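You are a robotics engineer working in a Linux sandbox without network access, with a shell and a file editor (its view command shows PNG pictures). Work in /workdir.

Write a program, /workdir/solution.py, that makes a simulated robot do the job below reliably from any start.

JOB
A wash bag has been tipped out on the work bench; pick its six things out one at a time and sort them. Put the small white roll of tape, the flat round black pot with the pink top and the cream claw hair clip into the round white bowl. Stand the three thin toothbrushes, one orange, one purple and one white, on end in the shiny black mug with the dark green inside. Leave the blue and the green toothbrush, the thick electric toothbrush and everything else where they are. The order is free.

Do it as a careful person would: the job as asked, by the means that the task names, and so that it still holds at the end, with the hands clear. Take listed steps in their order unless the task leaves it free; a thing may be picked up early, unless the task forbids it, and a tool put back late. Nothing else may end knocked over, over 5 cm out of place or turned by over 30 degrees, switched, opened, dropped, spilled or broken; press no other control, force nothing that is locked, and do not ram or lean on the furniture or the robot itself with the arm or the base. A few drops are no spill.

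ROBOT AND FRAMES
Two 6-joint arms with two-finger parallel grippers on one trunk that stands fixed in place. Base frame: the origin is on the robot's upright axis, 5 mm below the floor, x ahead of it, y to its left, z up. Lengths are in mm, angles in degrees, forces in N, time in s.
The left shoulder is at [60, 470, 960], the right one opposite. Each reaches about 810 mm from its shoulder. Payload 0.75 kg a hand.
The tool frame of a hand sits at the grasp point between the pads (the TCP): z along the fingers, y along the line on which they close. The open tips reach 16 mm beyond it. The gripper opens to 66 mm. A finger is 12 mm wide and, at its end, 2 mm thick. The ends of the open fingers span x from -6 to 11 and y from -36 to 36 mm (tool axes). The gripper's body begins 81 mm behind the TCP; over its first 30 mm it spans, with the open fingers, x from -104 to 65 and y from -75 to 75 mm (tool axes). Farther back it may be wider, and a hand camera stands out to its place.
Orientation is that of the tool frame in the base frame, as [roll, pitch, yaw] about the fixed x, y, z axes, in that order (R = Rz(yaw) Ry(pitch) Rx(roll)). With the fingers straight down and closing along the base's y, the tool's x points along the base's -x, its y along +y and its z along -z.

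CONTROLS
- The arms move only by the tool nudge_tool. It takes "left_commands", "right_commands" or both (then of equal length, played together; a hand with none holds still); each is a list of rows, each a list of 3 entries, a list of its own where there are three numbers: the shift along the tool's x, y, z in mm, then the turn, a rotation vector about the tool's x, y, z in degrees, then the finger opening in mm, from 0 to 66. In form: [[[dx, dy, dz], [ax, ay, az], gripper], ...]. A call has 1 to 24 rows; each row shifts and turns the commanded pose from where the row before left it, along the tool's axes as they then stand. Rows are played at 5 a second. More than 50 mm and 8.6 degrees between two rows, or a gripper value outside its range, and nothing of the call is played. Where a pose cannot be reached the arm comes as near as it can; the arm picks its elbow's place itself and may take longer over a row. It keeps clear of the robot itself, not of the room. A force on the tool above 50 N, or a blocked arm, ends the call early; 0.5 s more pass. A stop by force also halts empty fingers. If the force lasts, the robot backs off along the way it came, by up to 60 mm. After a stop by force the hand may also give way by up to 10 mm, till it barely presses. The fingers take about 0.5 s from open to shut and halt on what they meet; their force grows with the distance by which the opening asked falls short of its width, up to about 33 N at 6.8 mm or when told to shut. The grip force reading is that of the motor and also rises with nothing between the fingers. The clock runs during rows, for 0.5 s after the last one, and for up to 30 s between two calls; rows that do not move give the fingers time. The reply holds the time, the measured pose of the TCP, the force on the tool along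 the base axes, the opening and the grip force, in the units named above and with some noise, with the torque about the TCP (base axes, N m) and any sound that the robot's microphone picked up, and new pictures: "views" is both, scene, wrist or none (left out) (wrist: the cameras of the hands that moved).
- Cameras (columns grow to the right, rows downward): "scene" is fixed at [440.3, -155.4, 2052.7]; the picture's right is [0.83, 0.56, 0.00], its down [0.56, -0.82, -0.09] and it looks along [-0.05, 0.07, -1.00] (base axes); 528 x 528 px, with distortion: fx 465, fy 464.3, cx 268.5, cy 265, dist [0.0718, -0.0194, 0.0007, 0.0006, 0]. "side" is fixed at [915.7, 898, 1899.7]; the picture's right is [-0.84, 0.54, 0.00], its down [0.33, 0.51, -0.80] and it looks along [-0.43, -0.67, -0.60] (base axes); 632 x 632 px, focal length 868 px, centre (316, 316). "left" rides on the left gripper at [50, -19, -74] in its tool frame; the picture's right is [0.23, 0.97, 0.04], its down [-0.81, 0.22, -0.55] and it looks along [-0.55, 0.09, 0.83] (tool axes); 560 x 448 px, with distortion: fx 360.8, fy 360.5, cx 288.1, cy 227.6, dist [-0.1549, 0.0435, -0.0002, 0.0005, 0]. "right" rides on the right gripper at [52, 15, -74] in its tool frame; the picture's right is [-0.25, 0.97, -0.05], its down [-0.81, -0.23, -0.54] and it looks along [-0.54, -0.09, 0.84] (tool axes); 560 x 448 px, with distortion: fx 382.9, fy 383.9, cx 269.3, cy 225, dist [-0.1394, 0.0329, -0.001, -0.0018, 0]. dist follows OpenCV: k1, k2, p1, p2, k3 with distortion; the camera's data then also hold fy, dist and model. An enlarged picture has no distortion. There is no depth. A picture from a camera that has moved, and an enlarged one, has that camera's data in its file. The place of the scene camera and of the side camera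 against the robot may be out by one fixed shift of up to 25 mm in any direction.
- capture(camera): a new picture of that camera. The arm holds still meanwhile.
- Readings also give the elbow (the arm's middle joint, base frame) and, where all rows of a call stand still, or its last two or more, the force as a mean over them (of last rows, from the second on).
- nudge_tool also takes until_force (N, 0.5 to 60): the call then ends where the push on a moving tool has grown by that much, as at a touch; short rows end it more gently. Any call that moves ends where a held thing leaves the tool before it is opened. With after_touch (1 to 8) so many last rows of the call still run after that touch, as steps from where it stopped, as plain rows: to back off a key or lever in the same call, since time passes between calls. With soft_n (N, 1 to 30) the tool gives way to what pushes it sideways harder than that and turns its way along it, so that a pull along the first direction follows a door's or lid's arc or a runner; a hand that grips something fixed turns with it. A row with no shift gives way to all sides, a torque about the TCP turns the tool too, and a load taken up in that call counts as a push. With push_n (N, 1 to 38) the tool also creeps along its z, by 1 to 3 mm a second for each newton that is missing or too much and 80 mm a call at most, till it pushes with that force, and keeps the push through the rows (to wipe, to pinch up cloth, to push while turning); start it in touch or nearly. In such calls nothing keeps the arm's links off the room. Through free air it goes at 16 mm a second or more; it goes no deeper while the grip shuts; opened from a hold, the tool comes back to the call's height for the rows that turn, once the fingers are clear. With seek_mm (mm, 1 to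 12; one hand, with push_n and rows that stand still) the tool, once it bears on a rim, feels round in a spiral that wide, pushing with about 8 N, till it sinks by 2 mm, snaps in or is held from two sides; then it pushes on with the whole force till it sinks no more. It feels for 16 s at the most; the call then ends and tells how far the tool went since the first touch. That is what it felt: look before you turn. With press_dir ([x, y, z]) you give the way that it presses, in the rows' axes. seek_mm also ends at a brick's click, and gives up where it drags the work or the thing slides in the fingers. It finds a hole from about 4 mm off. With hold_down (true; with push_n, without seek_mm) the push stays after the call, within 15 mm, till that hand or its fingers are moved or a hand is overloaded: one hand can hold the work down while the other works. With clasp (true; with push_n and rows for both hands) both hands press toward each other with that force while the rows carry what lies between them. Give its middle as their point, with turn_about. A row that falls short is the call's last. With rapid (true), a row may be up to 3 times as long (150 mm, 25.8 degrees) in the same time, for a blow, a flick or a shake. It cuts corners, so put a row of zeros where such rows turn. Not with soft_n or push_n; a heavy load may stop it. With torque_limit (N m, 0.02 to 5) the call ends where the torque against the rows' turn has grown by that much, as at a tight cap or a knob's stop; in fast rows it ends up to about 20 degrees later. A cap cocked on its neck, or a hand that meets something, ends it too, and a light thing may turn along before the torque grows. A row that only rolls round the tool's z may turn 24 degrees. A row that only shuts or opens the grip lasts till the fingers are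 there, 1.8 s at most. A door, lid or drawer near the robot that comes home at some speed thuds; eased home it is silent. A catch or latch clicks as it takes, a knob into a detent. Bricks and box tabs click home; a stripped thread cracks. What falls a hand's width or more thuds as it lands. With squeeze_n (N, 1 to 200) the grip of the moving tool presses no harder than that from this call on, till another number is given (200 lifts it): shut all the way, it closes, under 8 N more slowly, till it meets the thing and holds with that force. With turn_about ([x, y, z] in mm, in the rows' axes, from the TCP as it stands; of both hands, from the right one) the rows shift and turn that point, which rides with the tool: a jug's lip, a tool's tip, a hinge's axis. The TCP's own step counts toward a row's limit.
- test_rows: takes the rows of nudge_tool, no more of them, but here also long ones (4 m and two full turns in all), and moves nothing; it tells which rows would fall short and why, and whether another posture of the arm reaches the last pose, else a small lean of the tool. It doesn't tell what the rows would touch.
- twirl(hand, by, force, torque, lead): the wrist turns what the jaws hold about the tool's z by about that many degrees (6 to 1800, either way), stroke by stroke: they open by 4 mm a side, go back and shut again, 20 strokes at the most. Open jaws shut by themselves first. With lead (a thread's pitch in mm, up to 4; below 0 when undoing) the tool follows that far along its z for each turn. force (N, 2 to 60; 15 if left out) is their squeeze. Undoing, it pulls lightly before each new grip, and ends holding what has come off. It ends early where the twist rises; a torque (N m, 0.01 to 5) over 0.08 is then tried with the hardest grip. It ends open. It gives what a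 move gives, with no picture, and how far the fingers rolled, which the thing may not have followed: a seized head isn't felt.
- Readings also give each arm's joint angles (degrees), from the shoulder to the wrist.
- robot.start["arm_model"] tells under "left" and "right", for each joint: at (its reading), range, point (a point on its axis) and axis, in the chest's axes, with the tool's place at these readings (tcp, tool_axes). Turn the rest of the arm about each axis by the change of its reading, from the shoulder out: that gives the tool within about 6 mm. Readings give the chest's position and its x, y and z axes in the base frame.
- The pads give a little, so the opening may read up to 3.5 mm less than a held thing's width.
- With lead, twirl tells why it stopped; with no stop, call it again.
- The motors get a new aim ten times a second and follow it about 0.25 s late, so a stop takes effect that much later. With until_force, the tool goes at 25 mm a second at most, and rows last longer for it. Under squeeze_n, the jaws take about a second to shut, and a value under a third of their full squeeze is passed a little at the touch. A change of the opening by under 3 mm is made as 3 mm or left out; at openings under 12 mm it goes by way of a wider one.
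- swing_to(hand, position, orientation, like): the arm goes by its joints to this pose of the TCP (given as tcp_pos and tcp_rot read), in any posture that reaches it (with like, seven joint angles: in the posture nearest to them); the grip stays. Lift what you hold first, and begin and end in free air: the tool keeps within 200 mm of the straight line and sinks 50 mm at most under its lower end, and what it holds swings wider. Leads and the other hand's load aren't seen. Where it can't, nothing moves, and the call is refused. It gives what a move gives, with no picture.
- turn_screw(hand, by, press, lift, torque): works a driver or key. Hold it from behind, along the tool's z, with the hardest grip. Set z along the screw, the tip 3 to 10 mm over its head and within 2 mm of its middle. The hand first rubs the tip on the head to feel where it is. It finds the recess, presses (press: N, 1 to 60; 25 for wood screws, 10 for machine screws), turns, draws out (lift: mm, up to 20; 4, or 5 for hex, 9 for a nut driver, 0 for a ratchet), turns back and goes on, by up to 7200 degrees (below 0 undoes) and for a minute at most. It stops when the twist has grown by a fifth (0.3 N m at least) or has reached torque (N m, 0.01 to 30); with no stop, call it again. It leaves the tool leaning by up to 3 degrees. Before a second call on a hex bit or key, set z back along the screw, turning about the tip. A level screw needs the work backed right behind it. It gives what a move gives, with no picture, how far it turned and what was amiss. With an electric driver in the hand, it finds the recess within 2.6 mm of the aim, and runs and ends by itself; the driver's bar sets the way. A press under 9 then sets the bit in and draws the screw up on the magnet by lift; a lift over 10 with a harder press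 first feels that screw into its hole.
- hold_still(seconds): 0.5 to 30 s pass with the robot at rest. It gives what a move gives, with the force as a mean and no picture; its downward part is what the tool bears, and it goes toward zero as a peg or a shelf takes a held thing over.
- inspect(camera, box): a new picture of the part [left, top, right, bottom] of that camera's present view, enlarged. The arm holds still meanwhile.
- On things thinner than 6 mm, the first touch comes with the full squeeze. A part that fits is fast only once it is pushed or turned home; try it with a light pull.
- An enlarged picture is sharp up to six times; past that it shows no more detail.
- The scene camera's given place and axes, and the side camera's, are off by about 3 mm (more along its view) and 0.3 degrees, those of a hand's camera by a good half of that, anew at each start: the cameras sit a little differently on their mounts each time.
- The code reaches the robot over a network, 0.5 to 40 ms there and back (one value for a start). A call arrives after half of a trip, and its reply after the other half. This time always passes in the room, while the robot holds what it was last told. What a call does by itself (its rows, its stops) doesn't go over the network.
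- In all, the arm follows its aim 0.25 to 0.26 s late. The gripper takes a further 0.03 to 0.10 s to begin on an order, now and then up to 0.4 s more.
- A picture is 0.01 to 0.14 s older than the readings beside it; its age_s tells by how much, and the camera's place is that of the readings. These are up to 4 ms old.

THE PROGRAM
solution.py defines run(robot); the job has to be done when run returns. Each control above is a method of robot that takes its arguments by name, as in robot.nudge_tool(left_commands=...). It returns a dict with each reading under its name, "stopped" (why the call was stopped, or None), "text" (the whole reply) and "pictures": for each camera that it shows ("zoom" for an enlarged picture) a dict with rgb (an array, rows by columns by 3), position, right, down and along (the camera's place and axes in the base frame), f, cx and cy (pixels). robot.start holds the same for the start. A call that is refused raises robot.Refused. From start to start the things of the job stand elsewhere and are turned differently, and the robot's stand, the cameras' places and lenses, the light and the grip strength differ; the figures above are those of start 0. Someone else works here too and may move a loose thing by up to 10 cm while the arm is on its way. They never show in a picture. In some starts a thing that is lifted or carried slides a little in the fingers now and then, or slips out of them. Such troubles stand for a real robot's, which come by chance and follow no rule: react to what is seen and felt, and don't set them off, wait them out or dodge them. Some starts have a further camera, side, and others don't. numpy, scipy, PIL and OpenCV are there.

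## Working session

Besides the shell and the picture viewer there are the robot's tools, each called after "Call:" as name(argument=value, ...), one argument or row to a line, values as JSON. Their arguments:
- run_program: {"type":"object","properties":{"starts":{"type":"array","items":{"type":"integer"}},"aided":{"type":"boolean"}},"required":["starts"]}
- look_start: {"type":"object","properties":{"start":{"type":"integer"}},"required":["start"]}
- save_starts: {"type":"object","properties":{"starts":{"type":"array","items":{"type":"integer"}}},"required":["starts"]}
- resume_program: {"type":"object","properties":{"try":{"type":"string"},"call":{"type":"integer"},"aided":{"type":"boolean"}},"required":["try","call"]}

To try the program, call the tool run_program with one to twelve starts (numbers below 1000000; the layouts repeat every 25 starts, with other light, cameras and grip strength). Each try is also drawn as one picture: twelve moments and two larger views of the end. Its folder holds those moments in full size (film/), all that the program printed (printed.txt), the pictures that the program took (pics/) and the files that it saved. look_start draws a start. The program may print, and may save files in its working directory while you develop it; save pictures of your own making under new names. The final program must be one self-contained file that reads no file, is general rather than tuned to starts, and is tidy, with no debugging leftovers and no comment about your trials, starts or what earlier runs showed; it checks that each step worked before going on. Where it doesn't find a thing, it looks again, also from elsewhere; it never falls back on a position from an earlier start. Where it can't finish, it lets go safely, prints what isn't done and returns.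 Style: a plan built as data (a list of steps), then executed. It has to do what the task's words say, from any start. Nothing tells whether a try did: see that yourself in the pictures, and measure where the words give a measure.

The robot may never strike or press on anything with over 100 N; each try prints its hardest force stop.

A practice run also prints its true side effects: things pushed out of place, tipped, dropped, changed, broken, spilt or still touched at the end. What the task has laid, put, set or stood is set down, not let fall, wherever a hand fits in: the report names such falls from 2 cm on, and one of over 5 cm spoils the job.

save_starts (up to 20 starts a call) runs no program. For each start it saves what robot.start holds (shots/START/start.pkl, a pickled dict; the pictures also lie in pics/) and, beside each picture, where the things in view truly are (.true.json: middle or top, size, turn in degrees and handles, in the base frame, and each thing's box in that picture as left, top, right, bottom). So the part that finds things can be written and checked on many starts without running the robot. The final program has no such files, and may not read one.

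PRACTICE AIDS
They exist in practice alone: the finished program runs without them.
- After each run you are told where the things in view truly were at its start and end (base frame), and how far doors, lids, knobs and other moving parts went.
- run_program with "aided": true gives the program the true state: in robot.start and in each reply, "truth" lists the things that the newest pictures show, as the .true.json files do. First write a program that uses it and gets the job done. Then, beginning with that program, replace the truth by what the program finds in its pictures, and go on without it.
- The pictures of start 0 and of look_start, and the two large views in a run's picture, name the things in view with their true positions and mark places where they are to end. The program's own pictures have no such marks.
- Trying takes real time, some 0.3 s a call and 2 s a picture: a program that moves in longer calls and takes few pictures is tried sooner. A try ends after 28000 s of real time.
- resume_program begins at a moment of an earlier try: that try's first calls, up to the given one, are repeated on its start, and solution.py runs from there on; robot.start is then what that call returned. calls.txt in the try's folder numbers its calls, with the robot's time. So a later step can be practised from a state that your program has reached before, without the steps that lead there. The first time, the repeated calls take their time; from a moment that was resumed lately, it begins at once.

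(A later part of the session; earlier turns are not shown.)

```bash
cd /workdir && cat dev/p7*.py
```

```text
# ------------------------------------------------------------------ the plan

@dataclass(frozen=True)
class Step:
    thing: str
    container: str


# The tape goes before the brushes, as it may lie on them.
PLAN = [
    Step('tape', 'bowl'),
    Step('pot', 'bowl'),
    Step('clip', 'bowl'),
    Step('orange toothbrush', 'mug'),
    Step('purple toothbrush', 'mug'),
    Step('white toothbrush', 'mug'),
]
PASSES = 3
MOVES_PER_STEP = 5
HOVER = 50
LETTING_GO = 12  # how much wider than a thing the fingers open, at least, to let it go
SQUEEZES = {'clip': 6}  # a harder grip would force its jaws open


class Bench:
    """What is where, as the newest view of the scene camera shows it."""

    def __init__(self, view):
        self.view = view
        self.loose = {}  # things that stand on the bench, by name
        self.stored = {}  # things that were seen to arrive in their containers
        self.last = {}  # every thing as it was last seen or let go
        self.strangers = np.zeros(view.seen.shape, bool)  # cells of things that aren't part of the job
        self.update(view, None)
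        self.strangers = grown(clutter_cells(view, self.things()), 6)

    def things(self, without=None):
        return [thing for name, thing in {**self.loose, **self.stored}.items() if name != without]

    def terrain(self, without=None):
        return Terrain(self.view, self.clutter, self.things(without))

    def update(self, view, handled):
        """Take in a new view; only the thing that was handled since the last one can have got into a container."""
        old_view, before = self.view, dict(self.last)
        self.view, self.loose = view, {}
        self.strangers &= ~view.wood
        for name in SHAPES:
            if name not in self.stored:
                self.look_for(name, view, lenient=name in CONTAINERS)
        for step in PLAN:
            if step.thing in {handled, *self.stored} - self.loose.keys() and step.container in before.keys() & self.loose:
                self.look_into(self.loose[step.container], before[step.thing], before[step.container], old_view)
        for name in sorted(SHAPES, key=lambda name: name in self.stored):
            if name not in self.loose:
                self.look_for(name, view, lenient=name not in self.stored)
        self.even_out_brushes()
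        self.rest_tape()
        self.last.update({**self.loose, **self.stored})
        self.clutter = clutter_heights(view, clutter_cells(view, self.things()))

    def look_for(self, name, view, lenient=False):
        """Note a thing as loose if a view shows it on the bench."""
        taken = grown(covered(view, self.things(without=name)), 1) | (self.strangers & (name in self.last))
        if name == 'mug' and name in self.last:
            taken |= np.max([view.colours[colour] for colour in ('orange', 'purple', 'white')], axis=0) > 0.5
        thing = Finder(view, taken).find(name, self.last.get(name), lenient)
        if thing and self.has_room_for(thing):
            self.loose[name] = self.last[name] = thing
            self.stored.pop(name, None)

    def has_room_for(self, thing):
        """A thing can't lie where the mug stands, or where the scene camera sees bare wood."""
        mug, cloud = self.last.get('mug'), thing.cloud(8)
        if mug and thing.name != 'mug' and np.linalg.norm((cloud - mug.place)[:, :2], axis=1).min() < 0.75 * mug.radius:
            return False
        return self.view.sample(self.view.wood.astype(np.float32), cloud).mean() < 0.5

    def even_out_brushes(self):
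        """The brushes are equally long; one that looks short has a hidden or faint foot."""
        brushes = [self.loose[name] for name in BRUSHES if name in self.loose]
        for brush in brushes:
            whole = replace(brush, scale=max(brush.scale, np.median([other.scale for other in brushes])))
            self.loose[brush.name] = whole.at(brush.frame @ pose((brush.radius - whole.radius) * X))

    def rest_tape(self):
        """Raise and tilt the tape onto the brushes under it."""
        view, tape = self.view, self.loose.get('tape')
        if tape and not tape.shape.yaws:
            brushes = [self.loose[name] for name in BRUSHES if name in self.loose]
            rise = resting(tape, view.level, brushes).place[2] - view.level
            place = view.point(view.cells(tape.place + tape.height * Z), tape.height + rise)
            self.loose['tape'] = resting(tape.at(pose(place)), view.level, brushes)

    def look_into(self, container, thing, old_container, old_view):
        """A thing that has left the bench is stored once something new shows in its container."""
        arrived = thing.name not in self.stored
        if arrived and new_area((old_view, self.view), (old_container, container)) < 600:
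            return
        if container.name == 'mug':
            lying = [other for other in self.loose.values() if other is not container]
            thing = Finder(self.view, covered(self.view, lying) | self.strangers).in_mug(thing, container)
        elif arrived:
            others = [other for name, other in self.stored.items() if name not in BRUSHES]
            inside = np.linalg.norm((thing.place - container.place)[:2]) < 0.7 * container.radius
            thing = resting(thing if inside else thing.at(container.frame), self.view.level + FLOOR, others)
        else:
            thing = thing.nudged(*(container.place - old_container.place)[:2])
        self.stored[thing.name] = thing

    def keep_off(self, thing):
        """Treat the surroundings of a thing that has been moved as taken, till the next view."""
        row, column = (thing.place[:2] - self.view.corner) / 2
        near = 2 * np.hypot(*(np.indices(self.clutter.shape).T - (row, column)).T) < thing.radius + 100
        self.clutter[near] = np.maximum(self.clutter[near], 1.7 * thing.height)


class Job:
    def __init__(self, robot):
        self.robot = robot
        self.scene = Picture.of(robot.start['pictures']['scene'])
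        self.arms = [Arm(robot, side) for side in SHOULDERS]
        self.bench = None
        self.carrying = None  # the move whose thing is in the fingers
        self.failures = []  # tool poses of the grasps that led to trouble
        self.doubts = []  # places where a close look did not show what was expected

    def is_done(self, step):
        return self.bench is not None and step.thing in self.bench.stored

    # Looking

    def pixels_for(self, length):
        """About how many of the scene camera's pixels a length on the bench spans."""
        return length * self.scene.data['f'] / (self.scene.eye[2] - np.mean(LEVEL_RANGE))

    def zoom(self, corner, size):
        corner = np.clip(corner, 0, np.array(self.scene.data['rgb'].shape[1::-1]) - 1 - size)
        box = np.r_[corner, corner + size].astype(int).tolist()
        return Picture.of(self.robot.inspect(camera='scene', box=box)['pictures']['zoom'])

    def scene_tiles(self):
        """Enlarged pictures of the scene camera that cover the work area."""
        pixels = self.scene.project(np.transpose(combinations(range(260, 780, 20), range(-640, 520, 20), LEVEL_RANGE)))
        pixels = pixels[((pixels > 0) & (pixels < self.scene.data['rgb'].shape[1::-1])).all(axis=1)]
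        size = self.pixels_for(400)
        edges = [np.linspace(low, high - size, int((high - low) / (size - 6)) + 1)
                 for low, high in zip(pixels.min(axis=0), pixels.max(axis=0))]
        return [self.zoom(corner, size) for corner in np.transpose(combinations(*edges))
                if ((pixels > corner) & (pixels < corner + size)).all(axis=1).sum() > 10]

    def get_bearings(self):
        """Find the bench's level and how far off each arm's readings and camera are."""
        for arm in self.arms:
            arm.follow([arm.parked])
        tiles = self.scene_tiles()
        view = BenchView(tiles, np.mean(LEVEL_RANGE))
        for arm in self.arms:
            looks = []
            for joints in arm.lookouts:
                arm.follow([joints])
                looks.append((arm.snapshot(), arm.joints))
            arm.follow([arm.parked])
            arm.mount = pose(mount_error([snapshot for snapshot, _ in looks], arm.opening)) @ looks[0][0].frame
            for tilt in np.radians([(0, 0), (0, 0), (3.5, 0), (-3.5, 0), (0, 3.5), (0, -3.5)]):
                for look in list(looks):
                    if self.locate_roughly(arm, view, *look, tilt):
                        looks = [other for other in looks if other is not look]
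                        depth = (view.eye[2] - view.level) * calibrate(self.arms, view.eye, free_scale=True)
                        view = BenchView(tiles, view.eye[2] - depth)
        if not any(arm.sightings for arm in self.arms):
            raise Trouble('neither hand could find its place over the bench')
        self.arms = [arm for arm in self.arms if arm.sightings]
        self.bench = Bench(view)

    def locate_roughly(self, arm, view, snapshot, joints, tilt):
        """Match a snapshot whose pose is hardly known yet; tells whether that worked."""
        picture = arm.posed(snapshot, joints)
        ray = (picture.eye - view.eye) / (picture.eye - view.eye)[2]
        rises = (-14, 0, 14) if any(other.sightings for other in self.arms) else range(-98, 99, 14)
        yaws = np.radians((-2, 0, 2) if arm.sightings else range(-6, 7, 2))
        guesses = [displaced(picture.frame, np.r_[rise * ray, tilt, yaw]) for rise in rises for yaw in yaws]
        return arm.sight(GrainMatcher(view, picture).search(guesses, 60), joints)

    def survey(self, handled):
        self.bench.update(BenchView(self.scene_tiles(), self.bench.view.level, self.bench.view.bench), handled)

    def close_look(self, arm):
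        """A picture of the hand's camera, which also improves what is known of the arm's errors."""
        snapshot = arm.snapshot()
        picture = arm.posed(snapshot, arm.joints)
        if arm.sight(GrainMatcher(self.bench.view, picture).search([picture.frame], 8), arm.joints, leeway=10):
            calibrate([arm], self.scene.eye, free_scale=False)
        return arm.posed(snapshot, arm.joints)

    def look_around(self, name):
        """Look with the hands' cameras for a thing that the scene camera doesn't show."""
        bench = self.bench
        for arm in self.arms:
            arm.grip = WIDE_OPEN
            for joints in arm.lookouts:
                if name not in bench.loose:
                    arm.follow([joints])
                    bench.look_for(name, BenchView([self.close_look(arm)], bench.view.level, bench.view.bench))
            self.clear_hands()

    def confirmed(self, thing, pictures, least):
        """The thing as close pictures show it, or None if they don't tell; it is trouble if its outline is missing."""
        edges = Edges(*pictures)
        snapped = edges.snapped(thing, 4.5)
        support, visible = edges.support(snapped)
        seen_again = any(np.linalg.norm(thing.place - place) < 8 for place in self.doubts)
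        if (least - support) * visible > 0.05 and not seen_again:
            self.doubts.append(thing.place)
            self.bench.keep_off(thing)
            raise Trouble(f'the {thing.name} is no longer where it was')
        return snapped if visible > 0.2 and support > 0.6 else None

    def confirmed_under(self, arm, container):
        """The same for a container that a hand is over."""
        size = self.pixels_for(300)
        overhead = self.zoom(self.scene.project(container.place + container.height * Z) - size / 2, size)
        return self.confirmed(container, [self.close_look(arm), arm.without_hand(overhead)], least=0.68)

    # Acting

    def pick(self, move):
        """Take a move's thing and lift it."""
        arm = move.arm
        arm.grip = move.opening
        hover = shifted(arm.joints_for(move.thing.frame @ move.grasp), HOVER * Z)
        arm.follow(route(arm, self.bench.terrain(), hover))
        thing = self.confirmed(move.thing, [self.close_look(arm)], least=0.53) or move.thing
        tool = thing.frame @ move.grasp
        over_top = thing.place[2] + thing.height + 8 - (tool @ pose(PAD))[2, 3]
        arm.creep(tool, over_top, tolerance=min((move.opening - move.width) / 8, 1.5), rounds=4)
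        arm.creep(tool, above=4)
        arm.creep(tool, tolerance=1.2, rounds=3)
        if np.linalg.norm(arm.miss(tool)) > 7:
            raise Trouble(f'the fingers did not get down beside the {thing.name}')
        self.carrying = move
        arm.set_grip(0, squeeze_n=SQUEEZES.get(thing.name, 200))
        if not EMPTY_GRIP < arm.opening < move.opening - 2:
            self.let_go()
            raise Trouble(f'the fingers did not close on the {thing.name}')
        self.carrying = replace(move, thing=thing, grasp=move.grasp @ pose(-arm.miss(tool) @ tool[:3, :3] * (1, 0, 1)))
        arm.lift(HOVER * Z)

    def put(self, move):
        """Carry a move's thing over its goal, set it down there and let go."""
        arm, thing, container, tool = move.arm, move.thing, move.container, move.goal @ move.grasp
        held, width = thing.at(np.linalg.inv(move.grasp)), arm.opening
        on_end = container is not None and thing.name in BRUSHES
        point = held.frame[:3] @ (-held.radius, 0, 4.5, 1) if on_end else PAD
        above = container.height + (40 if on_end else 20) if container else HOVER
        hover = shifted(arm.joints_for(tool), above * Z, point)
        arm.follow(route(arm, self.bench.terrain(without=thing.name), hover, held.cloud(15)[::3]), pace=0.8)
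        if arm.opening < (width - 2 if on_end else EMPTY_GRIP):
            raise Trouble(f'the {thing.name} has slipped in the fingers')
        hidden = container and not self.confirmed_under(arm, container)
        arm.creep(tool, above - 18, tolerance=3, rounds=2, point=point)
        for height in np.arange(10, above - 30, 40)[::-1]:
            arm.creep(tool, height, point=point)
        attempt(lambda: arm.creep(tool, tolerance=2.5, rounds=3, point=point))
        if container and np.linalg.norm(arm.miss(tool, point)) > 15:
            raise Trouble(f'the {thing.name} did not get down into the {container.name}')
        if hidden:
            self.confirmed_under(arm, container)
        self.bench.last[thing.name] = thing.at(arm.tool @ held.frame)
        self.let_go()

    def let_go(self):
        """Open the fingers till they press on nothing; draw them back along themselves, then up."""
        arm = self.carrying.arm
        arm.relax()
        arm.set_grip(max(self.carrying.opening, arm.opening + LETTING_GO))
        while arm.grip_force > 1.5 and arm.grip < WIDE_OPEN:
            arm.set_grip(arm.grip + LETTING_GO)
        self.carrying = None
        arm.lift(5 * Z - 40 * arm.tool[:3, 2], 35 * Z)

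    def make(self, move):
        self.pick(move)
        self.put(self.carrying)

    def clear_hands(self):
        """Set down whatever is still held, and take the arms out of the way."""
        move = self.carrying
        if move:
            move.arm.set_grip(0)
            if move.arm.opening > EMPTY_GRIP:
                self.put(choose_rest(move, self.bench.terrain(without=move.thing.name)))
            self.carrying = None
        for arm in self.arms:
            if not np.allclose(arm.aim, arm.parked):
                arm.follow(route(arm, self.bench.terrain(), arm.parked))

    def next_move(self, step):
        """The move that brings a step's thing into its container or nearer to it, if there is one."""
        for name in (step.thing, step.container):
            if name not in self.bench.loose:
                attempt(lambda: self.look_around(name))
            if name not in self.bench.loose:
                print(f'the {name} is not in sight')
                return None
        return choose_move(self.bench.loose[step.thing], self.bench.loose[step.container], self.arms,
                           self.bench.terrain(without=step.thing), self.failures)

    def carry_out(self, step):
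        """Work on a step till a fresh view shows it done, or no move is left."""
        for _ in range(MOVES_PER_STEP):
            if self.is_done(step):
                return
            move = self.next_move(step)
            if move and not attempt(lambda: self.make(move)):
                self.failures.append(move.thing.frame @ move.grasp)
            insist(self.clear_hands)
            self.survey(handled=move and step.thing)
            if not move:
                return


def attempt(action):
    """Do something and tell whether it went without trouble."""
    try:
        action()
    except Trouble as trouble:
        print(trouble)
        return False
    return True


def insist(action):
    """Do something without which the job can't go on; the trouble of the last try is passed on."""
    if not any(attempt(action) for _ in range(3)):
        action()


def run(robot):
    job = Job(robot)
    try:
        insist(job.get_bearings)
        for step in PLAN * PASSES:
            job.carry_out(step)
    except (Trouble, robot.Refused) as trouble:
        print(f'giving up: {trouble}')
    for step in PLAN:
        if not job.is_done(step):
            print(f'not done: the {step.thing} is not in the {step.container}')
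```

```bash
cd /workdir && cat dev/p5*.py
```

```text
# ---------------------------------------------------------------------- arms

WIDE_OPEN = 66
EMPTY_GRIP = 2.5  # shut fingers that read less than this hold nothing
SHOULDER = np.eye(6)[1]
RESTING_LAG, LIFTING_LAG = 0.6, 2.8  # degrees by which the shoulder hangs under its aim
MIRROR = {'left': np.array([-1, 1, 1, -1, 1, -1]), 'right': np.ones(6)}
PARKED = np.array([-25.0, -27, 97, 0, 108, 0])
LOOKOUTS = np.array([[42.0, 13, 52, 0, 103, 0], [38, 2, 72, 0, 80, 140], [12, -10, 84, 25, 92, 110]])
# The x, y and z ranges of the rail, the two cameras and the motor housing, in the tool frame.
HAND_BOXES = [((-40, 15), (-75, 75), (-100, -76)), ((42, 65), (-30, 30), (-86, -62)),
              ((-112, -62), (-22, 22), (-123, -98)), ((-25, 25), (-25, 25), (-210, -190))]


class Trouble(Exception):
    """Something did not go as planned; the bench has to be looked at anew."""


class Arm:
    """One arm, moved in joint space. Joints are as the motors read them, poses as they truly are."""

    def __init__(self, robot, side):
        self.robot, self.side = robot, side
        self.parked, self.lookouts = PARKED * MIRROR[side], LOOKOUTS * MIRROR[side]
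        self.errors, self.sightings, self.mount = np.zeros(9), [], None
        self.take_in(robot.start)
        self.aim, self.grip = self.joints, WIDE_OPEN

    def take_in(self, reply):
        rotation = Rotation.from_euler('xyz', reply[f'{self.side}_tcp_rot'], degrees=True)
        self.reading = pose(reply[f'{self.side}_tcp_pos'], rotation.as_matrix())
        self.joints = inverse(SHOULDERS[self.side], self.reading)
        self.opening, self.grip_force = reply[f'{self.side}_opening'], reply[f'{self.side}_gripper_force']

    def tool_at(self, joints):
        return forward(SHOULDERS[self.side] + self.errors[6:], joints + self.errors[:6])

    def joints_for(self, tool):
        return inverse(SHOULDERS[self.side] + self.errors[6:], tool) - self.errors[:6]

    @property
    def tool(self):
        return self.tool_at(self.joints)

    def play(self, rows, **options):
        try:
            reply = self.robot.nudge_tool(**{f'{self.side}_commands': rows}, **options)
        except self.robot.Refused as refusal:
            raise Trouble(f'a move of the {self.side} arm was refused: {refusal}') from refusal
        self.take_in(reply)
        if reply['stopped'] or 'out of reach' in reply['text']:
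            self.aim = self.joints
            raise Trouble(reply['stopped'] or f'the {self.side} arm fell short')
        return reply

    def still_rows(self, count):
        return [[[0, 0, 0], [0, 0, 0], float(self.grip)]] * count

    def follow(self, waypoints, pace=1.0):
        """Go through joint waypoints; a pace of one is as fast as rows may be."""
        path = [self.aim]
        for waypoint in waypoints:
            tools = forward(np.zeros(3), np.linspace(path[-1], waypoint, 21))
            rates = 20 * np.linalg.norm(difference(tools[1:], tools[:-1]).reshape(-1, 2, 3), axis=-1)
            path.extend(np.linspace(path[-1], waypoint, int(np.max(rates / (45, np.radians(8.3))) / pace) + 2)[1:])
        tools = forward(np.zeros(3), np.array(path))
        steps = difference(np.linalg.inv(tools[:-1]) @ tools[1:], pose())
        rows = [[step[:3].tolist(), np.degrees(step[3:]).tolist(), float(self.grip)] for step in steps]
        for first in range(0, len(rows), 24):
            self.play(rows[first:first + 24])
            self.aim = path[min(first + 24, len(rows))]

    def miss(self, tool, point=PAD):
        """The shift that would bring a point of the hand to where a tool pose has it."""
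        return (tool - self.tool)[:3] @ np.r_[point, 1]

    def creep(self, tool, above=0.0, tolerance=1.5, rounds=1, point=PAD):
        """Bring a point to where a tool pose has it, or above, against the joints' sag and friction.

        The tolerance holds along the line on which the fingers close; across it is twice as wide.
        """
        for _ in range(rounds):
            shift = self.miss(tool, point) + above * Z
            if np.linalg.norm(shift @ tool[:3, :3] / (2, 1, 2)) > tolerance:
                self.follow([shifted(self.aim, shift, point)], pace=0.35)

    def relax(self):
        """Aim at where the hand is, so that it no longer presses on anything."""
        self.follow([self.joints - RESTING_LAG * SHOULDER])

    def lift(self, *shifts):
        """Make some shifts in a row. The shoulder takes the weight first, or the hand would dip."""
        path = [self.joints - LIFTING_LAG * SHOULDER]
        for shift in shifts:
            path.append(shifted(path[-1], shift))
        self.follow(path, pace=0.33)

    def set_grip(self, opening, **options):
        self.grip = min(opening, WIDE_OPEN)
        self.play(self.still_rows(2), **options)

    def snapshot(self):
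        """A picture of the hand's camera, posed in the tool frame."""
        picture = Picture.of(self.play(self.still_rows(1), views='wrist')['pictures'][self.side])
        return replace(picture, frame=np.linalg.inv(self.reading) @ picture.frame)

    def posed(self, snapshot, joints):
        """A snapshot posed where it was taken, with the fingers masked out."""
        return masked(Picture(snapshot.data, self.tool_at(joints) @ self.mount), self.tool_at(joints),
                      finger_pieces(self.opening))

    def without_hand(self, picture):
        """Another camera's picture with this hand masked out."""
        rail, front, back, motor = (np.transpose(combinations(*box)) for box in HAND_BOXES)
        stem = motor + 110 * Z
        pieces = [rail, np.vstack([front, stem]), np.vstack([back, stem]), np.vstack([motor * 1.5, stem * (1.5, 1.5, 1)])]
        return masked(picture, self.tool, finger_pieces(self.opening) + pieces)

    def sight(self, match, joints, leeway=np.inf):
        """Keep a grain match as a sighting of the tool, if it is good and near enough to what was expected."""
        tool = match[1] @ np.linalg.inv(self.mount)
        kept = match[0] > GOOD_MATCH and np.linalg.norm(difference(tool, self.tool_at(joints)) / SIGHTING_SPREAD) < leeway
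        if kept:
            self.sightings.append((joints, tool))
        return kept
```

```bash
cd /workdir && cat dev/p1*.py dev/p2*.py
```

```text
from dataclasses import astuple, dataclass, replace

import cv2
import numpy as np
from scipy.ndimage import binary_fill_holes, map_coordinates, maximum
from scipy.optimize import least_squares, minimize
from scipy.spatial.transform import Rotation

# ------------------------------------------------------------------ geometry
# Poses are 4x4 matrices in mm; most helpers also take stacks of them.

X, Y, Z = np.eye(3)


def pose(position=(0, 0, 0), rotation=np.eye(3)):
    position, rotation = np.asarray(position, float), np.asarray(rotation, float)
    out = np.zeros(np.broadcast_shapes(position.shape[:-1], rotation.shape[:-2]) + (4, 4))
    out[..., :3, :3], out[..., :3, 3], out[..., 3, 3] = rotation, position, 1
    return out


def turn(axis, degrees):
    """Pure rotation(s) about a unit axis."""
    angle, cross = np.radians(degrees)[..., None, None], np.cross(np.eye(3), axis)
    return pose(rotation=np.eye(3) + np.sin(angle) * cross + (1 - np.cos(angle)) * (cross @ cross))


def apply(frame, points):
    return points @ np.swapaxes(frame[..., :3, :3], -1, -2) + frame[..., None, :3, 3]


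def difference(new, old):
    """Shift (mm) and rotation vector (rad) from one pose to another, in base axes."""
    rotation = Rotation.from_matrix(new[..., :3, :3] @ np.swapaxes(old[..., :3, :3], -1, -2))
    return np.concatenate([new[..., :3, 3] - old[..., :3, 3], rotation.as_rotvec()], axis=-1)


def displaced(frame, change):
    return pose(frame[:3, 3] + change[:3], Rotation.from_rotvec(change[3:]).as_matrix() @ frame[:3, :3])


def combinations(*values):
    """Every combination of the given values, as one flat array per argument."""
    return [grid.ravel() for grid in np.meshgrid(*values, indexing='ij')]


def ramp(value, zero, one):
    return np.clip((value - zero) / (one - zero), 0, 1)


def climb(score, steps):
    """The offsets near zero at which a score is highest, searched with the given first steps."""
    simplex = np.vstack([np.zeros(len(steps)), np.eye(len(steps))])
    options = {'initial_simplex': simplex, 'xatol': 0.05, 'fatol': np.inf, 'maxfev': 300}
    return minimize(lambda x: -score(x * steps), simplex[0], method='Nelder-Mead', options=options).x * steps


def circle(radius, z=0.0, count=48):
    angle = np.linspace(0, 2 * np.pi, count, endpoint=False)
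    return np.c_[radius * np.cos(angle), radius * np.sin(angle), np.full(count, z)]


# ---------------------------------------------------------------- kinematics
# Joints (degrees): waist, shoulder, elbow, forearm roll, wrist pitch, wrist roll.

SHOULDERS = {'left': np.array([60.0, 470, 960]), 'right': np.array([60.0, -470, 960])}
UPPER_ARM, FOREARM, HAND, UPPER_ARM_BEND = 305.85, 300.0, 199.7, 11.23
PAD = np.array([2.4, 0, 12])  # where the fingertips pinch, in the tool frame
JOINT_AXES = (Z, Y, Y, Z, Y, Z)
LINK_LENGTHS = (0, UPPER_ARM, FOREARM, 0, HAND, 0)
JOINT_LOW = np.array([-100, -60, 38, -120, 15, -168])
JOINT_HIGH = np.array([100, 66, 160, 120, 118, 168])


def link_frames(shoulder, joints):
    """The frame at the far end of each link; the last is the tool's."""
    angles = np.asarray(joints, float) + [0, UPPER_ARM_BEND, -UPPER_ARM_BEND, 0, 0, 0]
    frames = [pose(shoulder)]
    for i, (axis, length) in enumerate(zip(JOINT_AXES, LINK_LENGTHS)):
        frames.append(frames[-1] @ turn(axis, angles[..., i]) @ pose(length * Z))
    return frames[1:]


def forward(shoulder, joints):
    return link_frames(shoulder, joints)[-1]


def inverse(shoulder, tool):
    """Joints for tool pose(s), elbow up and wrist bent forward; NaN where out of reach."""
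    wrist = tool[..., :3, 3] - HAND * tool[..., :3, 2] - shoulder
    span = np.linalg.norm(wrist, axis=-1)
    with np.errstate(invalid='ignore'):
        rise = np.arccos((UPPER_ARM ** 2 + span ** 2 - FOREARM ** 2) / (2 * UPPER_ARM * span))
        fold = np.arccos((span ** 2 - UPPER_ARM ** 2 - FOREARM ** 2) / (2 * UPPER_ARM * FOREARM))
    waist = np.degrees(np.arctan2(wrist[..., 1], wrist[..., 0]))
    lean = np.degrees(np.arctan2(np.hypot(wrist[..., 0], wrist[..., 1]), wrist[..., 2]) - rise)
    forearm = turn(Z, waist) @ turn(Y, np.nan_to_num(lean + np.degrees(fold)))
    rest = np.swapaxes(forearm, -1, -2) @ tool
    return np.stack([waist, lean - UPPER_ARM_BEND, np.degrees(fold) + UPPER_ARM_BEND,
                     np.degrees(np.arctan2(rest[..., 1, 2], rest[..., 0, 2])),
                     np.degrees(np.arccos(np.clip(rest[..., 2, 2], -1, 1))),
                     np.degrees(np.arctan2(rest[..., 2, 1], -rest[..., 2, 0]))], axis=-1)


def shifted(joints, shift, point=PAD):
    """Joints that shift a point of the tool frame.

    The elbow sticks and would make the shoulder reverse, so it stays nearly still and the tool is
    allowed to nod a little instead.
    """
    def frame(angles):
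        return forward(np.zeros(3), angles) @ pose(point)

    target = pose(shift) @ frame(joints)
    weights = np.array([1, 1, 1, 5, 5, 5])
    reluctance = np.diag([0.003, 0.003, 0.5, 0.003, 0.003, 0.003])
    result = np.array(joints, float)
    for _ in range(5):
        slope = 100 * difference(frame(result + np.eye(6) / 100), frame(result)) * weights
        miss = np.r_[difference(target, frame(result)) * weights, reluctance @ (joints - result)]
        result += np.linalg.lstsq(np.vstack([slope.T, reluctance]), miss, rcond=None)[0]
    return result


# ------------------------------------------------------------------- cameras

WORK_AREA = ((190, -660), (790, 540))
EDGE_RANGE = (200, 420)
LEVEL_RANGE = (800, 940)


@dataclass
class Picture:
    """A picture with its lens data and its camera's pose (x right, y down, z along the view)."""
    data: dict
    frame: np.ndarray
    hidden: np.ndarray = None

    @classmethod
    def of(cls, data):
        axes = Rotation.from_matrix(np.array([data['right'], data['down'], data['along']]).T)
        return cls(data, pose(data['position'], axes.as_matrix()))

    @property
    def eye(self):
        return self.frame[:3, 3]

    def project(self, points):
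        local = (points - self.eye).astype(np.float32) @ self.frame[:3, :3].astype(np.float32)
        depth = np.maximum(local[..., 2], 1)
        x, y = local[..., 0] / depth, local[..., 1] / depth
        r2 = np.minimum(x * x + y * y, 1.8)
        if self.data.get('dist') is not None:
            k1, k2, p1, p2, k3 = map(float, self.data['dist'])
            gain = 1 + r2 * (k1 + r2 * (k2 + r2 * k3))
            x, y = (x * gain + 2 * p1 * x * y + p2 * (r2 + 2 * x * x),
                    y * gain + 2 * p2 * x * y + p1 * (r2 + 2 * y * y))
        pixels = np.stack([self.data['cx'] - 0.5 + self.data['f'] * x,
                           self.data['cy'] - 0.5 + self.data.get('fy', self.data['f']) * y], axis=-1)
        return pixels.astype(np.float32)

    def cells(self, points):
        """Fractional row and column at which points in space appear."""
        return self.project(points)[..., ::-1]

    def colours_at(self, points):
        """Colours at a 2-D array of points, and which of the points are in view."""
        pixels, rgb = self.project(points), self.data['rgb']
        column, row = pixels[..., 0], pixels[..., 1]
        seen = (column >= 0) & (row >= 0) & (column <= rgb.shape[1] - 1) & (row <= rgb.shape[0] - 1)
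        if self.hidden is not None:
            seen &= cv2.remap(self.hidden, pixels, None, cv2.INTER_NEAREST) == 0
        return cv2.remap(rgb, pixels, None, cv2.INTER_LINEAR, borderMode=cv2.BORDER_REPLICATE), seen



def blur(image, sigma):
    """Gaussian blur; wide ones are done on a shrunken copy."""
    image = np.asarray(image, np.float32)
    shrink = int(sigma // 3)
    if shrink < 2:
        return cv2.GaussianBlur(image, (0, 0), sigma)
    small = cv2.resize(image, None, fx=1 / shrink, fy=1 / shrink, interpolation=cv2.INTER_AREA)
    return cv2.resize(cv2.GaussianBlur(small, (0, 0), sigma / shrink), image.shape[1::-1])


def local_mean(image, mask, sigma):
    """Blur that takes in the masked cells only; it fades to zero far from them."""
    weight = mask.astype(np.float32).reshape(mask.shape + (1,) * (image.ndim - 2))
    return blur(image * weight, sigma) / np.maximum(blur(mask, sigma).reshape(weight.shape), 0.02)


def shrunk(mask, cells):
    kernel = cv2.getStructuringElement(cv2.MORPH_ELLIPSE, (2 * cells + 1,) * 2)
    return cv2.erode(mask.astype(np.uint8), kernel) > 0


def grown(mask, cells):
    return ~shrunk(~mask, cells)


def paint(canvas, corners, value):
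    """Fill the convex hull of some (row, column) points."""
    hull = cv2.convexHull(np.round(corners.reshape(-1, 2)[:, ::-1].clip(-2000, 3000) * 16).astype(np.int32))
    cv2.fillConvexPoly(canvas, hull, value, shift=4)


class TopView:
    """Pictures from one eye laid flat on the bench top: rows run along x, columns along y."""

    def __init__(self, pictures, level, area, cell=1.0):
        self.eye, self.level, self.cell = pictures[0].eye, level, cell
        self.corner = np.array(area[0], float)
        x, y = np.meshgrid(*(np.arange(low, high, cell) for low, high in zip(*area)), indexing='ij')
        self.points = np.stack([x, y, np.full(x.shape, level)], axis=-1)
        self.logs = np.zeros(self.points.shape, np.float32)
        self.seen = np.zeros(x.shape, bool)
        for picture in pictures:
            colours, seen = picture.colours_at(self.points)
            logs = np.log(colours.astype(np.float32) + 8)
            shared = seen & self.seen
            if shared.sum() > 100:
                logs += np.median((self.logs - logs)[shared], axis=0)
            np.copyto(self.logs, logs, where=seen[..., None])
            self.seen |= seen

    def cells(self, points):
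        """Fractional row and column at which points in space appear."""
        stretch = (self.eye[2] - self.level) / np.maximum(self.eye[2] - points[..., 2:], 1)
        return (self.eye[:2] + (points[..., :2] - self.eye[:2]) * stretch - self.corner) / self.cell

    def point(self, cell, height):
        """The point at a height above the bench that appears at a cell."""
        flat = self.corner + np.asarray(cell) * self.cell
        return np.r_[flat + (self.eye[:2] - flat) * height / (self.eye[2] - self.level), self.level + height]

    def sample(self, layer, points):
        """A layer's values where the points appear; zero outside the view."""
        return map_coordinates(layer, np.moveaxis(self.cells(points), -1, 0), np.float32, order=1)

    def grain(self, wood, size=1):
        """The wood's pattern at a scale of some cells, with the light and the contrast evened out."""
        light = self.logs.mean(axis=-1)
        band = (local_mean(light, wood, 0.9 * size) - local_mean(light, wood, 3.5 * size)) * wood
        return band / np.sqrt(local_mean(band ** 2, wood, 10 * size) + 0.004 ** 2)


class BenchView(TopView):
    """A top view in which the bench, its bare wood and the colours of the things are told apart.

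    Colours are taken relative to the wood nearby, which cancels the light's tint and strength.
    """

    def __init__(self, pictures, level, bench=None):
        super().__init__(pictures, level, WORK_AREA)
        logs = local_mean(self.logs, self.seen, 0.7)
        rough = blur(np.abs(logs - local_mean(logs, self.seen, 2)).max(axis=-1) * self.seen, 1.5)
        tone = logs @ np.array([[1, -1, 0], [0, 1, -1], [1 / 3] * 3], np.float32).T
        likely = self.seen & (self.points[..., 0] > EDGE_RANGE[1]) & (np.abs(self.points[..., 1]) < 500)
        smooth = self.seen & (rough < 0.015 + 2.5 * np.median(rough[likely]))
        tone -= np.median(tone[likely][::7], axis=0)
        self.bench = self.beyond_edge(ramp(self.unlike_wood(tone), 2.0, 1.0)) if bench is None else bench
        for tolerance, reach in ((1.4, 60), (1.0, 25)):
            wood = smooth & self.bench & (self.unlike_wood(tone) < tolerance)
            tone -= local_mean(tone, shrunk(wood, 2), reach)
        self.wood = smooth & self.bench & (self.unlike_wood(tone) < 1.2)
        red, yellow, light = np.moveaxis(tone, -1, 0)
        warmth, hue = 0.55 * red + 0.83 * yellow, 0.83 * red - 0.55 * yellow
        self.colours = {
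            'white': ramp(warmth, -0.08, -0.24) * ramp(warmth, -0.85, -0.65) * ramp(np.abs(hue), 0.3, 0.18)
            * ramp(light, -0.3, 0.0),
            'bristle': ramp(red, -0.05, -0.17) * ramp(yellow, -0.05, -0.2),
            'cream': ramp(red, -0.02, -0.11) * ramp(yellow, 0.15, 0.0) * ramp(warmth, -0.6, -0.4)
            * ramp(light, -0.3, 0.0),
            'orange': ramp(red, 0.03, 0.14) * ramp(yellow, 0.08, 0.28) * ramp(light, -0.9, -0.6),
            'purple': ramp(yellow, -0.15, -0.5) * ramp(hue, 0.1, 0.3) * ramp(red, 0.6, 0.4),
            'pink': ramp(red, 0.35, 0.7) * ramp(yellow, -0.15, -0.4),
            'yellow': ramp(yellow, 0.1, 0.25) * ramp(red, -0.35, -0.2),
            'dark': ramp(light, -0.4, -0.9) * ramp(warmth, 0.1, -0.05) * ramp(np.abs(yellow + 0.2), 0.6, 0.4),
            'grey': ramp(light, 0.25, -0.05) * ramp(red, -0.5, -0.35) * ramp(warmth, 0.0, -0.1),
        }
        handles = np.maximum(self.colours['orange'], self.colours['purple'])
        self.ground = np.maximum((self.unlike_wood(tone) < 1.5) | ~self.bench, handles)
        self.grains = {cell: self.grain(self.wood, cell) for cell in (1, 2)}

    @staticmethod
    def unlike_wood(tone):
        """About one at the limit of what grain and shadows do to the wood's tone."""
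        spread = np.array([[0.5, 0.87, 0], [0.87, -0.5, 0], [0, 0, 1]]) / [[0.14], [0.065], [0.75]]
        return np.linalg.norm(tone @ spread.T.astype(np.float32), axis=-1)

    def beyond_edge(self, woody):
        """The cells beyond the straight line that best parts the floor from the wood."""
        woody, inner = blur(woody, 3), shrunk(self.seen, 8)
        step = np.gradient(woody, axis=0) * inner
        offset, slope = combinations(np.arange(*EDGE_RANGE, 2), np.arange(-0.35, 0.35, 0.005))
        y = np.arange(-600, 600, 20)
        lines = np.stack(np.broadcast_arrays(offset[:, None] + slope[:, None] * y, y, self.level), axis=-1)
        best = self.sample(step, lines).sum(axis=1).argmax()
        return self.points[..., 0] > offset[best] + slope[best] * self.points[..., 1]
```

```bash
cd /workdir && cat dev/p3*.py
```

```text
# -------------------------------------------------------------------- things

@dataclass(frozen=True)
class Hold:
    """Where a thing may be pinched: at which x, with the tips how high, and with how much play a side."""
    x: float
    tip: float
    width: float
    play: float
    cost: float = 0.0


@dataclass(frozen=True)
class Shape:
    """A thing lying on one of its faces, with the origin in the middle of its underside.

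    The pieces are (colour, corners); each is convex and spans two outlines with equally many corners.
    Round shapes have no yaws to tell apart.
    """
    pieces: list
    holds: tuple = ()
    yaws: range = ()


def drum(lower, upper):
    """A round piece between two (radius, height) rings."""
    return np.array([circle(*lower), circle(*upper)])


def bar(*ends):
    """A piece along x between two (x, half width, bottom, top) sections."""
    return np.array([[[x, y, z] for y in np.linspace(-half, half, 5) for z in (low, high)]
                     for x, half, low, high in ends])


def rib(x, half, *ends):
    """A 4 mm thick strip across x between two (y, z) points."""
    along = np.subtract(*ends)
    across = 2 * np.array([0, along[1], -along[0]]) / np.linalg.norm(along)
    return np.array([[np.r_[x + dx, end] + side * across for dx in (-half, 0, half) for side in (-1, 1)]
                     for end in ends])


def tipped(pieces, roll):
    """The same pieces rolled onto another face."""
    corners = apply(turn(X, roll), np.vstack([piece.reshape(-1, 3) for _, piece in pieces]))
    frame = pose(-corners.min(axis=0) - np.ptp(corners, axis=0) * (0.5, 0.5, 0)) @ turn(X, roll)
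    return [(colour, apply(frame, piece)) for colour, piece in pieces]


def pot_shapes():
    body, top, holds = ('dark', drum((27.5, 0), (27.5, 17))), drum((0, 18.7), (22.5, 18.7)), (Hold(0, 3, 55, 7),)
    return [Shape([body, ('pink', top)], holds), Shape([body, (None, top)], holds)]


def tape_shapes():
    roll, core = ('white', drum((21, 0), (20.5, 16.5))), ('grey', drum((0, 16.5), (10, 16.5)))
    return [Shape([roll, core], (Hold(0, 4, 42, 7), Hold(0, 8, 42, 7, 1))),
            Shape(tipped([roll], 90), (Hold(0, 18, 16.5, 9),), range(0, 180, 15))]


def brush_shapes(colour):
    """The head points along x. The holds with little play are for brushes that lie close together."""
    sections = [(-92, 4, 1, 8), (-39, 7, 0, 9.5), (20, 6, 0, 9), (58, 2.7, 1, 6)]
    head = bar((60, 6, 0, 6), (92, 6, 0, 6)), bar((65, 5, 5, 15), (92, 5, 5, 15))
    pieces = [(colour, bar(*ends)) for ends in zip(sections, sections[1:])] + [('bristle', piece) for piece in head]
    holds = (Hold(-22, 2, 13.5, 6.5, 0.6), Hold(5, 2, 12.5, 6.5, 0.1), Hold(20, 2, 12, 6.5), Hold(32, 2, 10, 6.5, 0.4),
             Hold(-60, 2, 11.5, 4, 3), Hold(20, 2, 12, 3.5, 1.2), Hold(48, 1, 7, 4, 2.5))
    return [Shape(pieces, holds, range(0, 360, 6))]


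def clip_shapes():
    half = [rib(0, 27, (1.2, 23), (5.8, 23)), rib(0, 14, (4, 24), (12, 37))]
    for x in (-20.5, -5, 11, 26.5):
        half += [rib(x, 2, (4, 23), (17, 13)), rib(x, 2, (17, 13), (-7, 2))]
    pieces = [('cream', piece * (side, side, 1)) for piece in half for side in (-1, 1)]
    return [Shape(pieces, (Hold(0, 24, 26, 15),), range(0, 180, 15)),
            Shape(tipped(pieces, 101), (Hold(0, 6, 39, 8),), range(0, 360, 15))]


BRUSHES = ('orange toothbrush', 'purple toothbrush', 'white toothbrush')
CONTAINERS = ('bowl', 'mug')
# The first shape of each thing is its usual one.
SHAPES = {
    'bowl': [Shape([('white', drum((46, 0), (75, 61.5)))])],
    'mug': [Shape([(None, drum((39, 0), (46.5, 100))), ('dark', drum((45, 100), (46.5, 100)))])],
    'pot': pot_shapes(),
    'tape': tape_shapes(),
    **{name: brush_shapes(name.split()[0]) for name in BRUSHES},
    'clip': clip_shapes(),
}
SCALE_RANGE = (0.82, 1.22)
FLOOR = 4  # height of the bowl's and the mug's floor


@dataclass
class Thing:
    name: str
    shape: Shape
    frame: np.ndarray
    scale: float = 1.0

    @property
    def place(self):
        return self.frame[:3, 3]

    @property
    def radius(self):
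        return self.scale * max(piece[..., 0].max() for _, piece in self.shape.pieces)

    @property
    def height(self):
        return self.scale * max(piece[..., 2].max() for _, piece in self.shape.pieces)

    @property
    def colours(self):
        return {colour for colour, _ in self.shape.pieces if colour}

    def pieces(self):
        return [(colour, apply(self.frame, piece * self.scale)) for colour, piece in self.shape.pieces]

    def cloud(self, spacing=2):
        """Points along the edges of the pieces."""
        return np.vstack([np.linspace(*piece, int(np.abs(piece[1] - piece[0]).max() / spacing) + 2).reshape(-1, 3)
                          for _, piece in self.pieces()])

    def at(self, frame):
        return replace(self, frame=frame)

    def nudged(self, dx, dy, yaw=0.0, growth=0.0):
        frame = displaced(self.frame, np.array([dx, dy, 0, 0, 0, np.radians(yaw)]))
        return replace(self, frame=frame, scale=float(np.clip(self.scale + growth, *SCALE_RANGE)))


def resting(thing, level, others):
    """A round thing raised and tilted so that it rests as low as it can on a level and the others."""
    foot = np.r_[thing.place[:2], level]
    support = np.vstack([circle(thing.radius)] + [other.cloud() - foot for other in others])
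    support = support[np.hypot(*support[:, :2].T) < thing.radius + 1]
    slopes = np.transpose(combinations(*[np.linspace(-0.4, 0.4, 17)] * 2))
    heights = np.max(support[:, 2] - slopes @ support[:, :2].T, axis=1)
    best = np.argmin(heights + np.linalg.norm(slopes, axis=1))
    return thing.at(displaced(pose(foot), np.r_[heights[best] * Z, slopes[best, 1], -slopes[best, 0], 0]))


def standing(brush, mug, heading, back, aside, gap, spin):
    """Poses of a brush that stands in the mug and leans toward a heading, up to a gap from the rim.

    Its foot is set back and aside from the middle of the floor, and it is spun about itself.
    """
    reach = back + np.sqrt(np.maximum((mug.radius - 8 - gap) ** 2 - np.square(aside), 0))
    lean = np.degrees(np.arctan2(reach, mug.height - FLOOR))
    foot = pose(mug.place + FLOOR * Z) @ turn(Z, heading) @ pose(np.stack([-back, aside, 0 * back], axis=-1))
    return foot @ turn(Y, lean - 90) @ turn(X, spin) @ pose((brush.radius, 0, -4.5))


# ------------------------------------------------------------ finding things

GOOD_LIKENESS, POOR_LIKENESS = 0.65, 0.45


def silhouette(view, thing, margin=0):
    """Where a thing shows in a view: the first cell of a window, and a mask for each colour."""
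    pieces = [(colour, view.cells(piece.reshape(-1, 3))) for colour, piece in thing.pieces()]
    corners = np.vstack([cells for _, cells in pieces]).clip(-200, 1400)
    first = np.floor(corners.min(axis=0)).astype(int) - margin
    canvas = np.zeros(np.ceil(corners.max(axis=0)).astype(int) + margin + 1 - first, np.uint8)
    labels = {}
    for colour, cells in pieces:
        paint(canvas, cells - first, labels.setdefault(colour, len(labels) + 1))
    return first, {colour: canvas == label for colour, label in labels.items()}


def window(layer, first, shape):
    """A part of a layer, with zeros where it sticks out."""
    shift = np.float32([[1, 0, -first[1]], [0, 1, -first[0]]])
    return cv2.warpAffine(layer, shift, shape[::-1], flags=cv2.INTER_NEAREST)


def covered(view, things):
    canvas = np.zeros(view.seen.shape, np.uint8)
    for thing in things:
        for _, piece in thing.pieces():
            paint(canvas, view.cells(piece), 1)
    return canvas > 0


def contrast_kernel(mask):
    """Weights that compare a layer's mean on a mask with its mean just around it."""
    halo = grown(mask, 8) & ~binary_fill_holes(grown(mask, 1))
    return (mask / max(mask.sum(), 1) - halo / max(halo.sum(), 1)).astype(np.float32)


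class Finder:
    """Looks for things by their colours, in those cells of a bench view that aren't taken."""

    def __init__(self, view, taken):
        self.view, self.free = view, (view.bench & view.seen & ~taken).astype(np.float32)

    def likeness(self, thing):
        """From zero to one: how well a thing's colours show at its pose, and how freely it lies there."""
        first, masks = silhouette(self.view, thing, margin=15)
        whole = np.any(list(masks.values()), axis=0)
        free = window(self.free, first, whole.shape)
        shares = [np.sum(window(self.view.colours[colour], first, whole.shape) * free * contrast_kernel(mask))
                  / max(free[mask].mean(), 0.7) for colour, mask in masks.items() if colour]
        ground = window(self.view.ground, first, whole.shape)[grown(whole, 14) & ~grown(whole, 6)].mean()
        usual = 1 if thing.shape is SHAPES[thing.name][0] else 0.85
        return usual * np.prod(np.maximum(shares, 0)) ** (1 / len(shares)) * ramp(ground, -0.2, 0.6)

    def cover(self, thing, toll=0.35):
        """The area of its own colours that a thing covers, less a toll on all its area."""
        first, masks = silhouette(self.view, thing)
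        return sum((window(self.view.colours[colour], first, mask.shape)[mask] - toll)
                   @ window(self.free, first, mask.shape)[mask] for colour, mask in masks.items() if colour)

    def fitted(self, thing, scale):
        """The thing shifted, turned and, with no scale given, sized to cover its colours; with its likeness first."""
        thing, steps = replace(thing, scale=scale or thing.scale), np.array([3, 3, 4, 0 if scale else 0.05])
        for _ in range(2):
            thing = thing.nudged(*climb(lambda change: self.cover(thing.nudged(*change)), steps))
        return self.likeness(thing), thing

    def candidates(self, name, shape, count=4):
        """The likeliest rough poses of a thing anywhere on the bench."""
        def halved(image):
            return cv2.resize(image, None, fx=0.5, fy=0.5, interpolation=cv2.INTER_AREA)

        model = Thing(name, shape, pose(np.r_[self.view.eye[:2], self.view.level]))
        trials = [model.nudged(0, 0, yaw) for yaw in shape.yaws]
        trials = trials or [model.nudged(0, 0, 0, growth) for growth in (-0.1, 0, 0.1)]
        layers = {colour: halved(self.view.colours[colour] * self.free) for colour in model.colours}
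        scores = []
        for trial in trials:
            shares = [cv2.filter2D(layers[colour], -1, 4 * halved(contrast_kernel(mask)))
                      for colour, mask in silhouette(self.view, trial, margin=9)[1].items() if colour]
            scores.append(np.prod(np.maximum(shares, 0), axis=0))
        best, which = np.max(scores, axis=0) ** (1 / len(layers)), np.argmax(scores, axis=0)
        for _ in range(count):
            cell = np.unravel_index(best.argmax(), best.shape)
            if best[cell] > 0.2:
                place = self.view.point(np.multiply(cell, 2), model.height)
                yield trials[which[cell]].nudged(*(place - model.place)[:2])
            cv2.circle(best, (int(cell[1]), int(cell[0])), 12, 0, -1)

    def find(self, name, last, lenient):
        """A thing on the bench, where it last was or else anywhere; None if nothing is enough like it.

        A lenient search also takes a poor likeness, and a thing that lies on an unusual face.
        """
        scale = last.scale if last and name in CONTAINERS else None
        if last:
            yaw = np.degrees(np.arctan2(last.frame[1, 0], last.frame[0, 0]))
            score, thing = self.fitted(last.at(pose(np.r_[last.place[:2], self.view.level]) @ turn(Z, yaw)), scale)
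            if score > GOOD_LIKENESS:
                return thing
        shapes, least = (SHAPES[name], POOR_LIKENESS) if lenient else (SHAPES[name][:1], GOOD_LIKENESS)
        fits = [self.fitted(guess, scale) for shape in shapes for guess in self.candidates(name, shape)]
        return max(fits + [(least, None)], key=lambda fit: fit[0])[1]

    def in_mug(self, brush, mug):
        """A brush as it leans in the mug."""
        stances = combinations(range(0, 360, 8), (0, 16, 30), (-16, -8, 0, 8, 16))
        return max(map(brush.at, standing(brush, mug, *stances, gap=0, spin=0)), key=lambda one: self.cover(one, 0.15))


def new_area(views, containers):
    """The area (mm2) in and just around a container's mouth that has changed between two views."""
    radius = int(containers[0].radius * 1.12) + (20 if containers[0].name == 'mug' else -15)
    old, new = (blur(window(view.logs, view.cells(container.place + container.height * Z) - radius, (2 * radius,) * 2), 1)
                for view, container in zip(views, containers))
    new -= np.median((views[1].logs - views[0].logs)[views[0].wood][::9], axis=0)
    nearby = np.ones((7, 7))
    change = np.maximum(new - cv2.dilate(old, nearby), cv2.erode(old, nearby) - new).max(axis=-1)
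    return np.sum((change > 0.12) & (np.hypot(*(np.indices(change.shape) - radius)) < radius))


class Edges:
    """Tells how much of a thing's outline runs along edges in some pictures, whatever the colours."""

    def __init__(self, *pictures):
        self.layers = []
        for picture in pictures:
            slopes = np.gradient(blur(np.log(picture.data['rgb'] + 8.0), 1.0), axis=(0, 1))
            seen = shrunk(picture.hidden == 0, 3).astype(np.float32)
            self.layers.append((picture, seen, [np.ascontiguousarray(slope) for slope in slopes]))

    def support(self, thing):
        """The share of the visible outline that lies on edges, and the share that is visible."""
        thing = replace(thing, shape=Shape([piece for piece in thing.shape.pieces if piece[0]]))
        backed = shown = 1e-6
        for picture, seen, slopes in self.layers:
            first, masks = silhouette(picture, thing, margin=4)
            normal = np.gradient(blur(np.any(list(masks.values()), axis=0), 0.8))
            length = np.hypot(*normal)
            on = length > 0.1
            visible = length[on] * window(seen, first, on.shape)[on] / (length.sum() + 1)
            across = sum(window(slope, first, on.shape)[on] * (part[on] / length[on])[:, None]
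                         for slope, part in zip(slopes, normal))
            strength = np.square(across).sum(axis=-1)
            backed, shown = backed + visible @ (strength / (strength + 0.03 ** 2)), shown + visible.sum()
        return backed / shown, shown

    def snapped(self, thing, reach):
        """The thing shifted by up to about that reach onto the edges."""
        def score(shift):
            return self.support(thing.nudged(*shift))[0] - 0.1 * np.sum(np.square(shift)) / reach ** 2

        steps = np.arange(-reach, reach + 0.1, 1.5)
        rough = max(np.transpose(combinations(steps, steps)), key=score)
        return thing.nudged(*(rough + climb(lambda change: score(rough + change), np.ones(2))))
```

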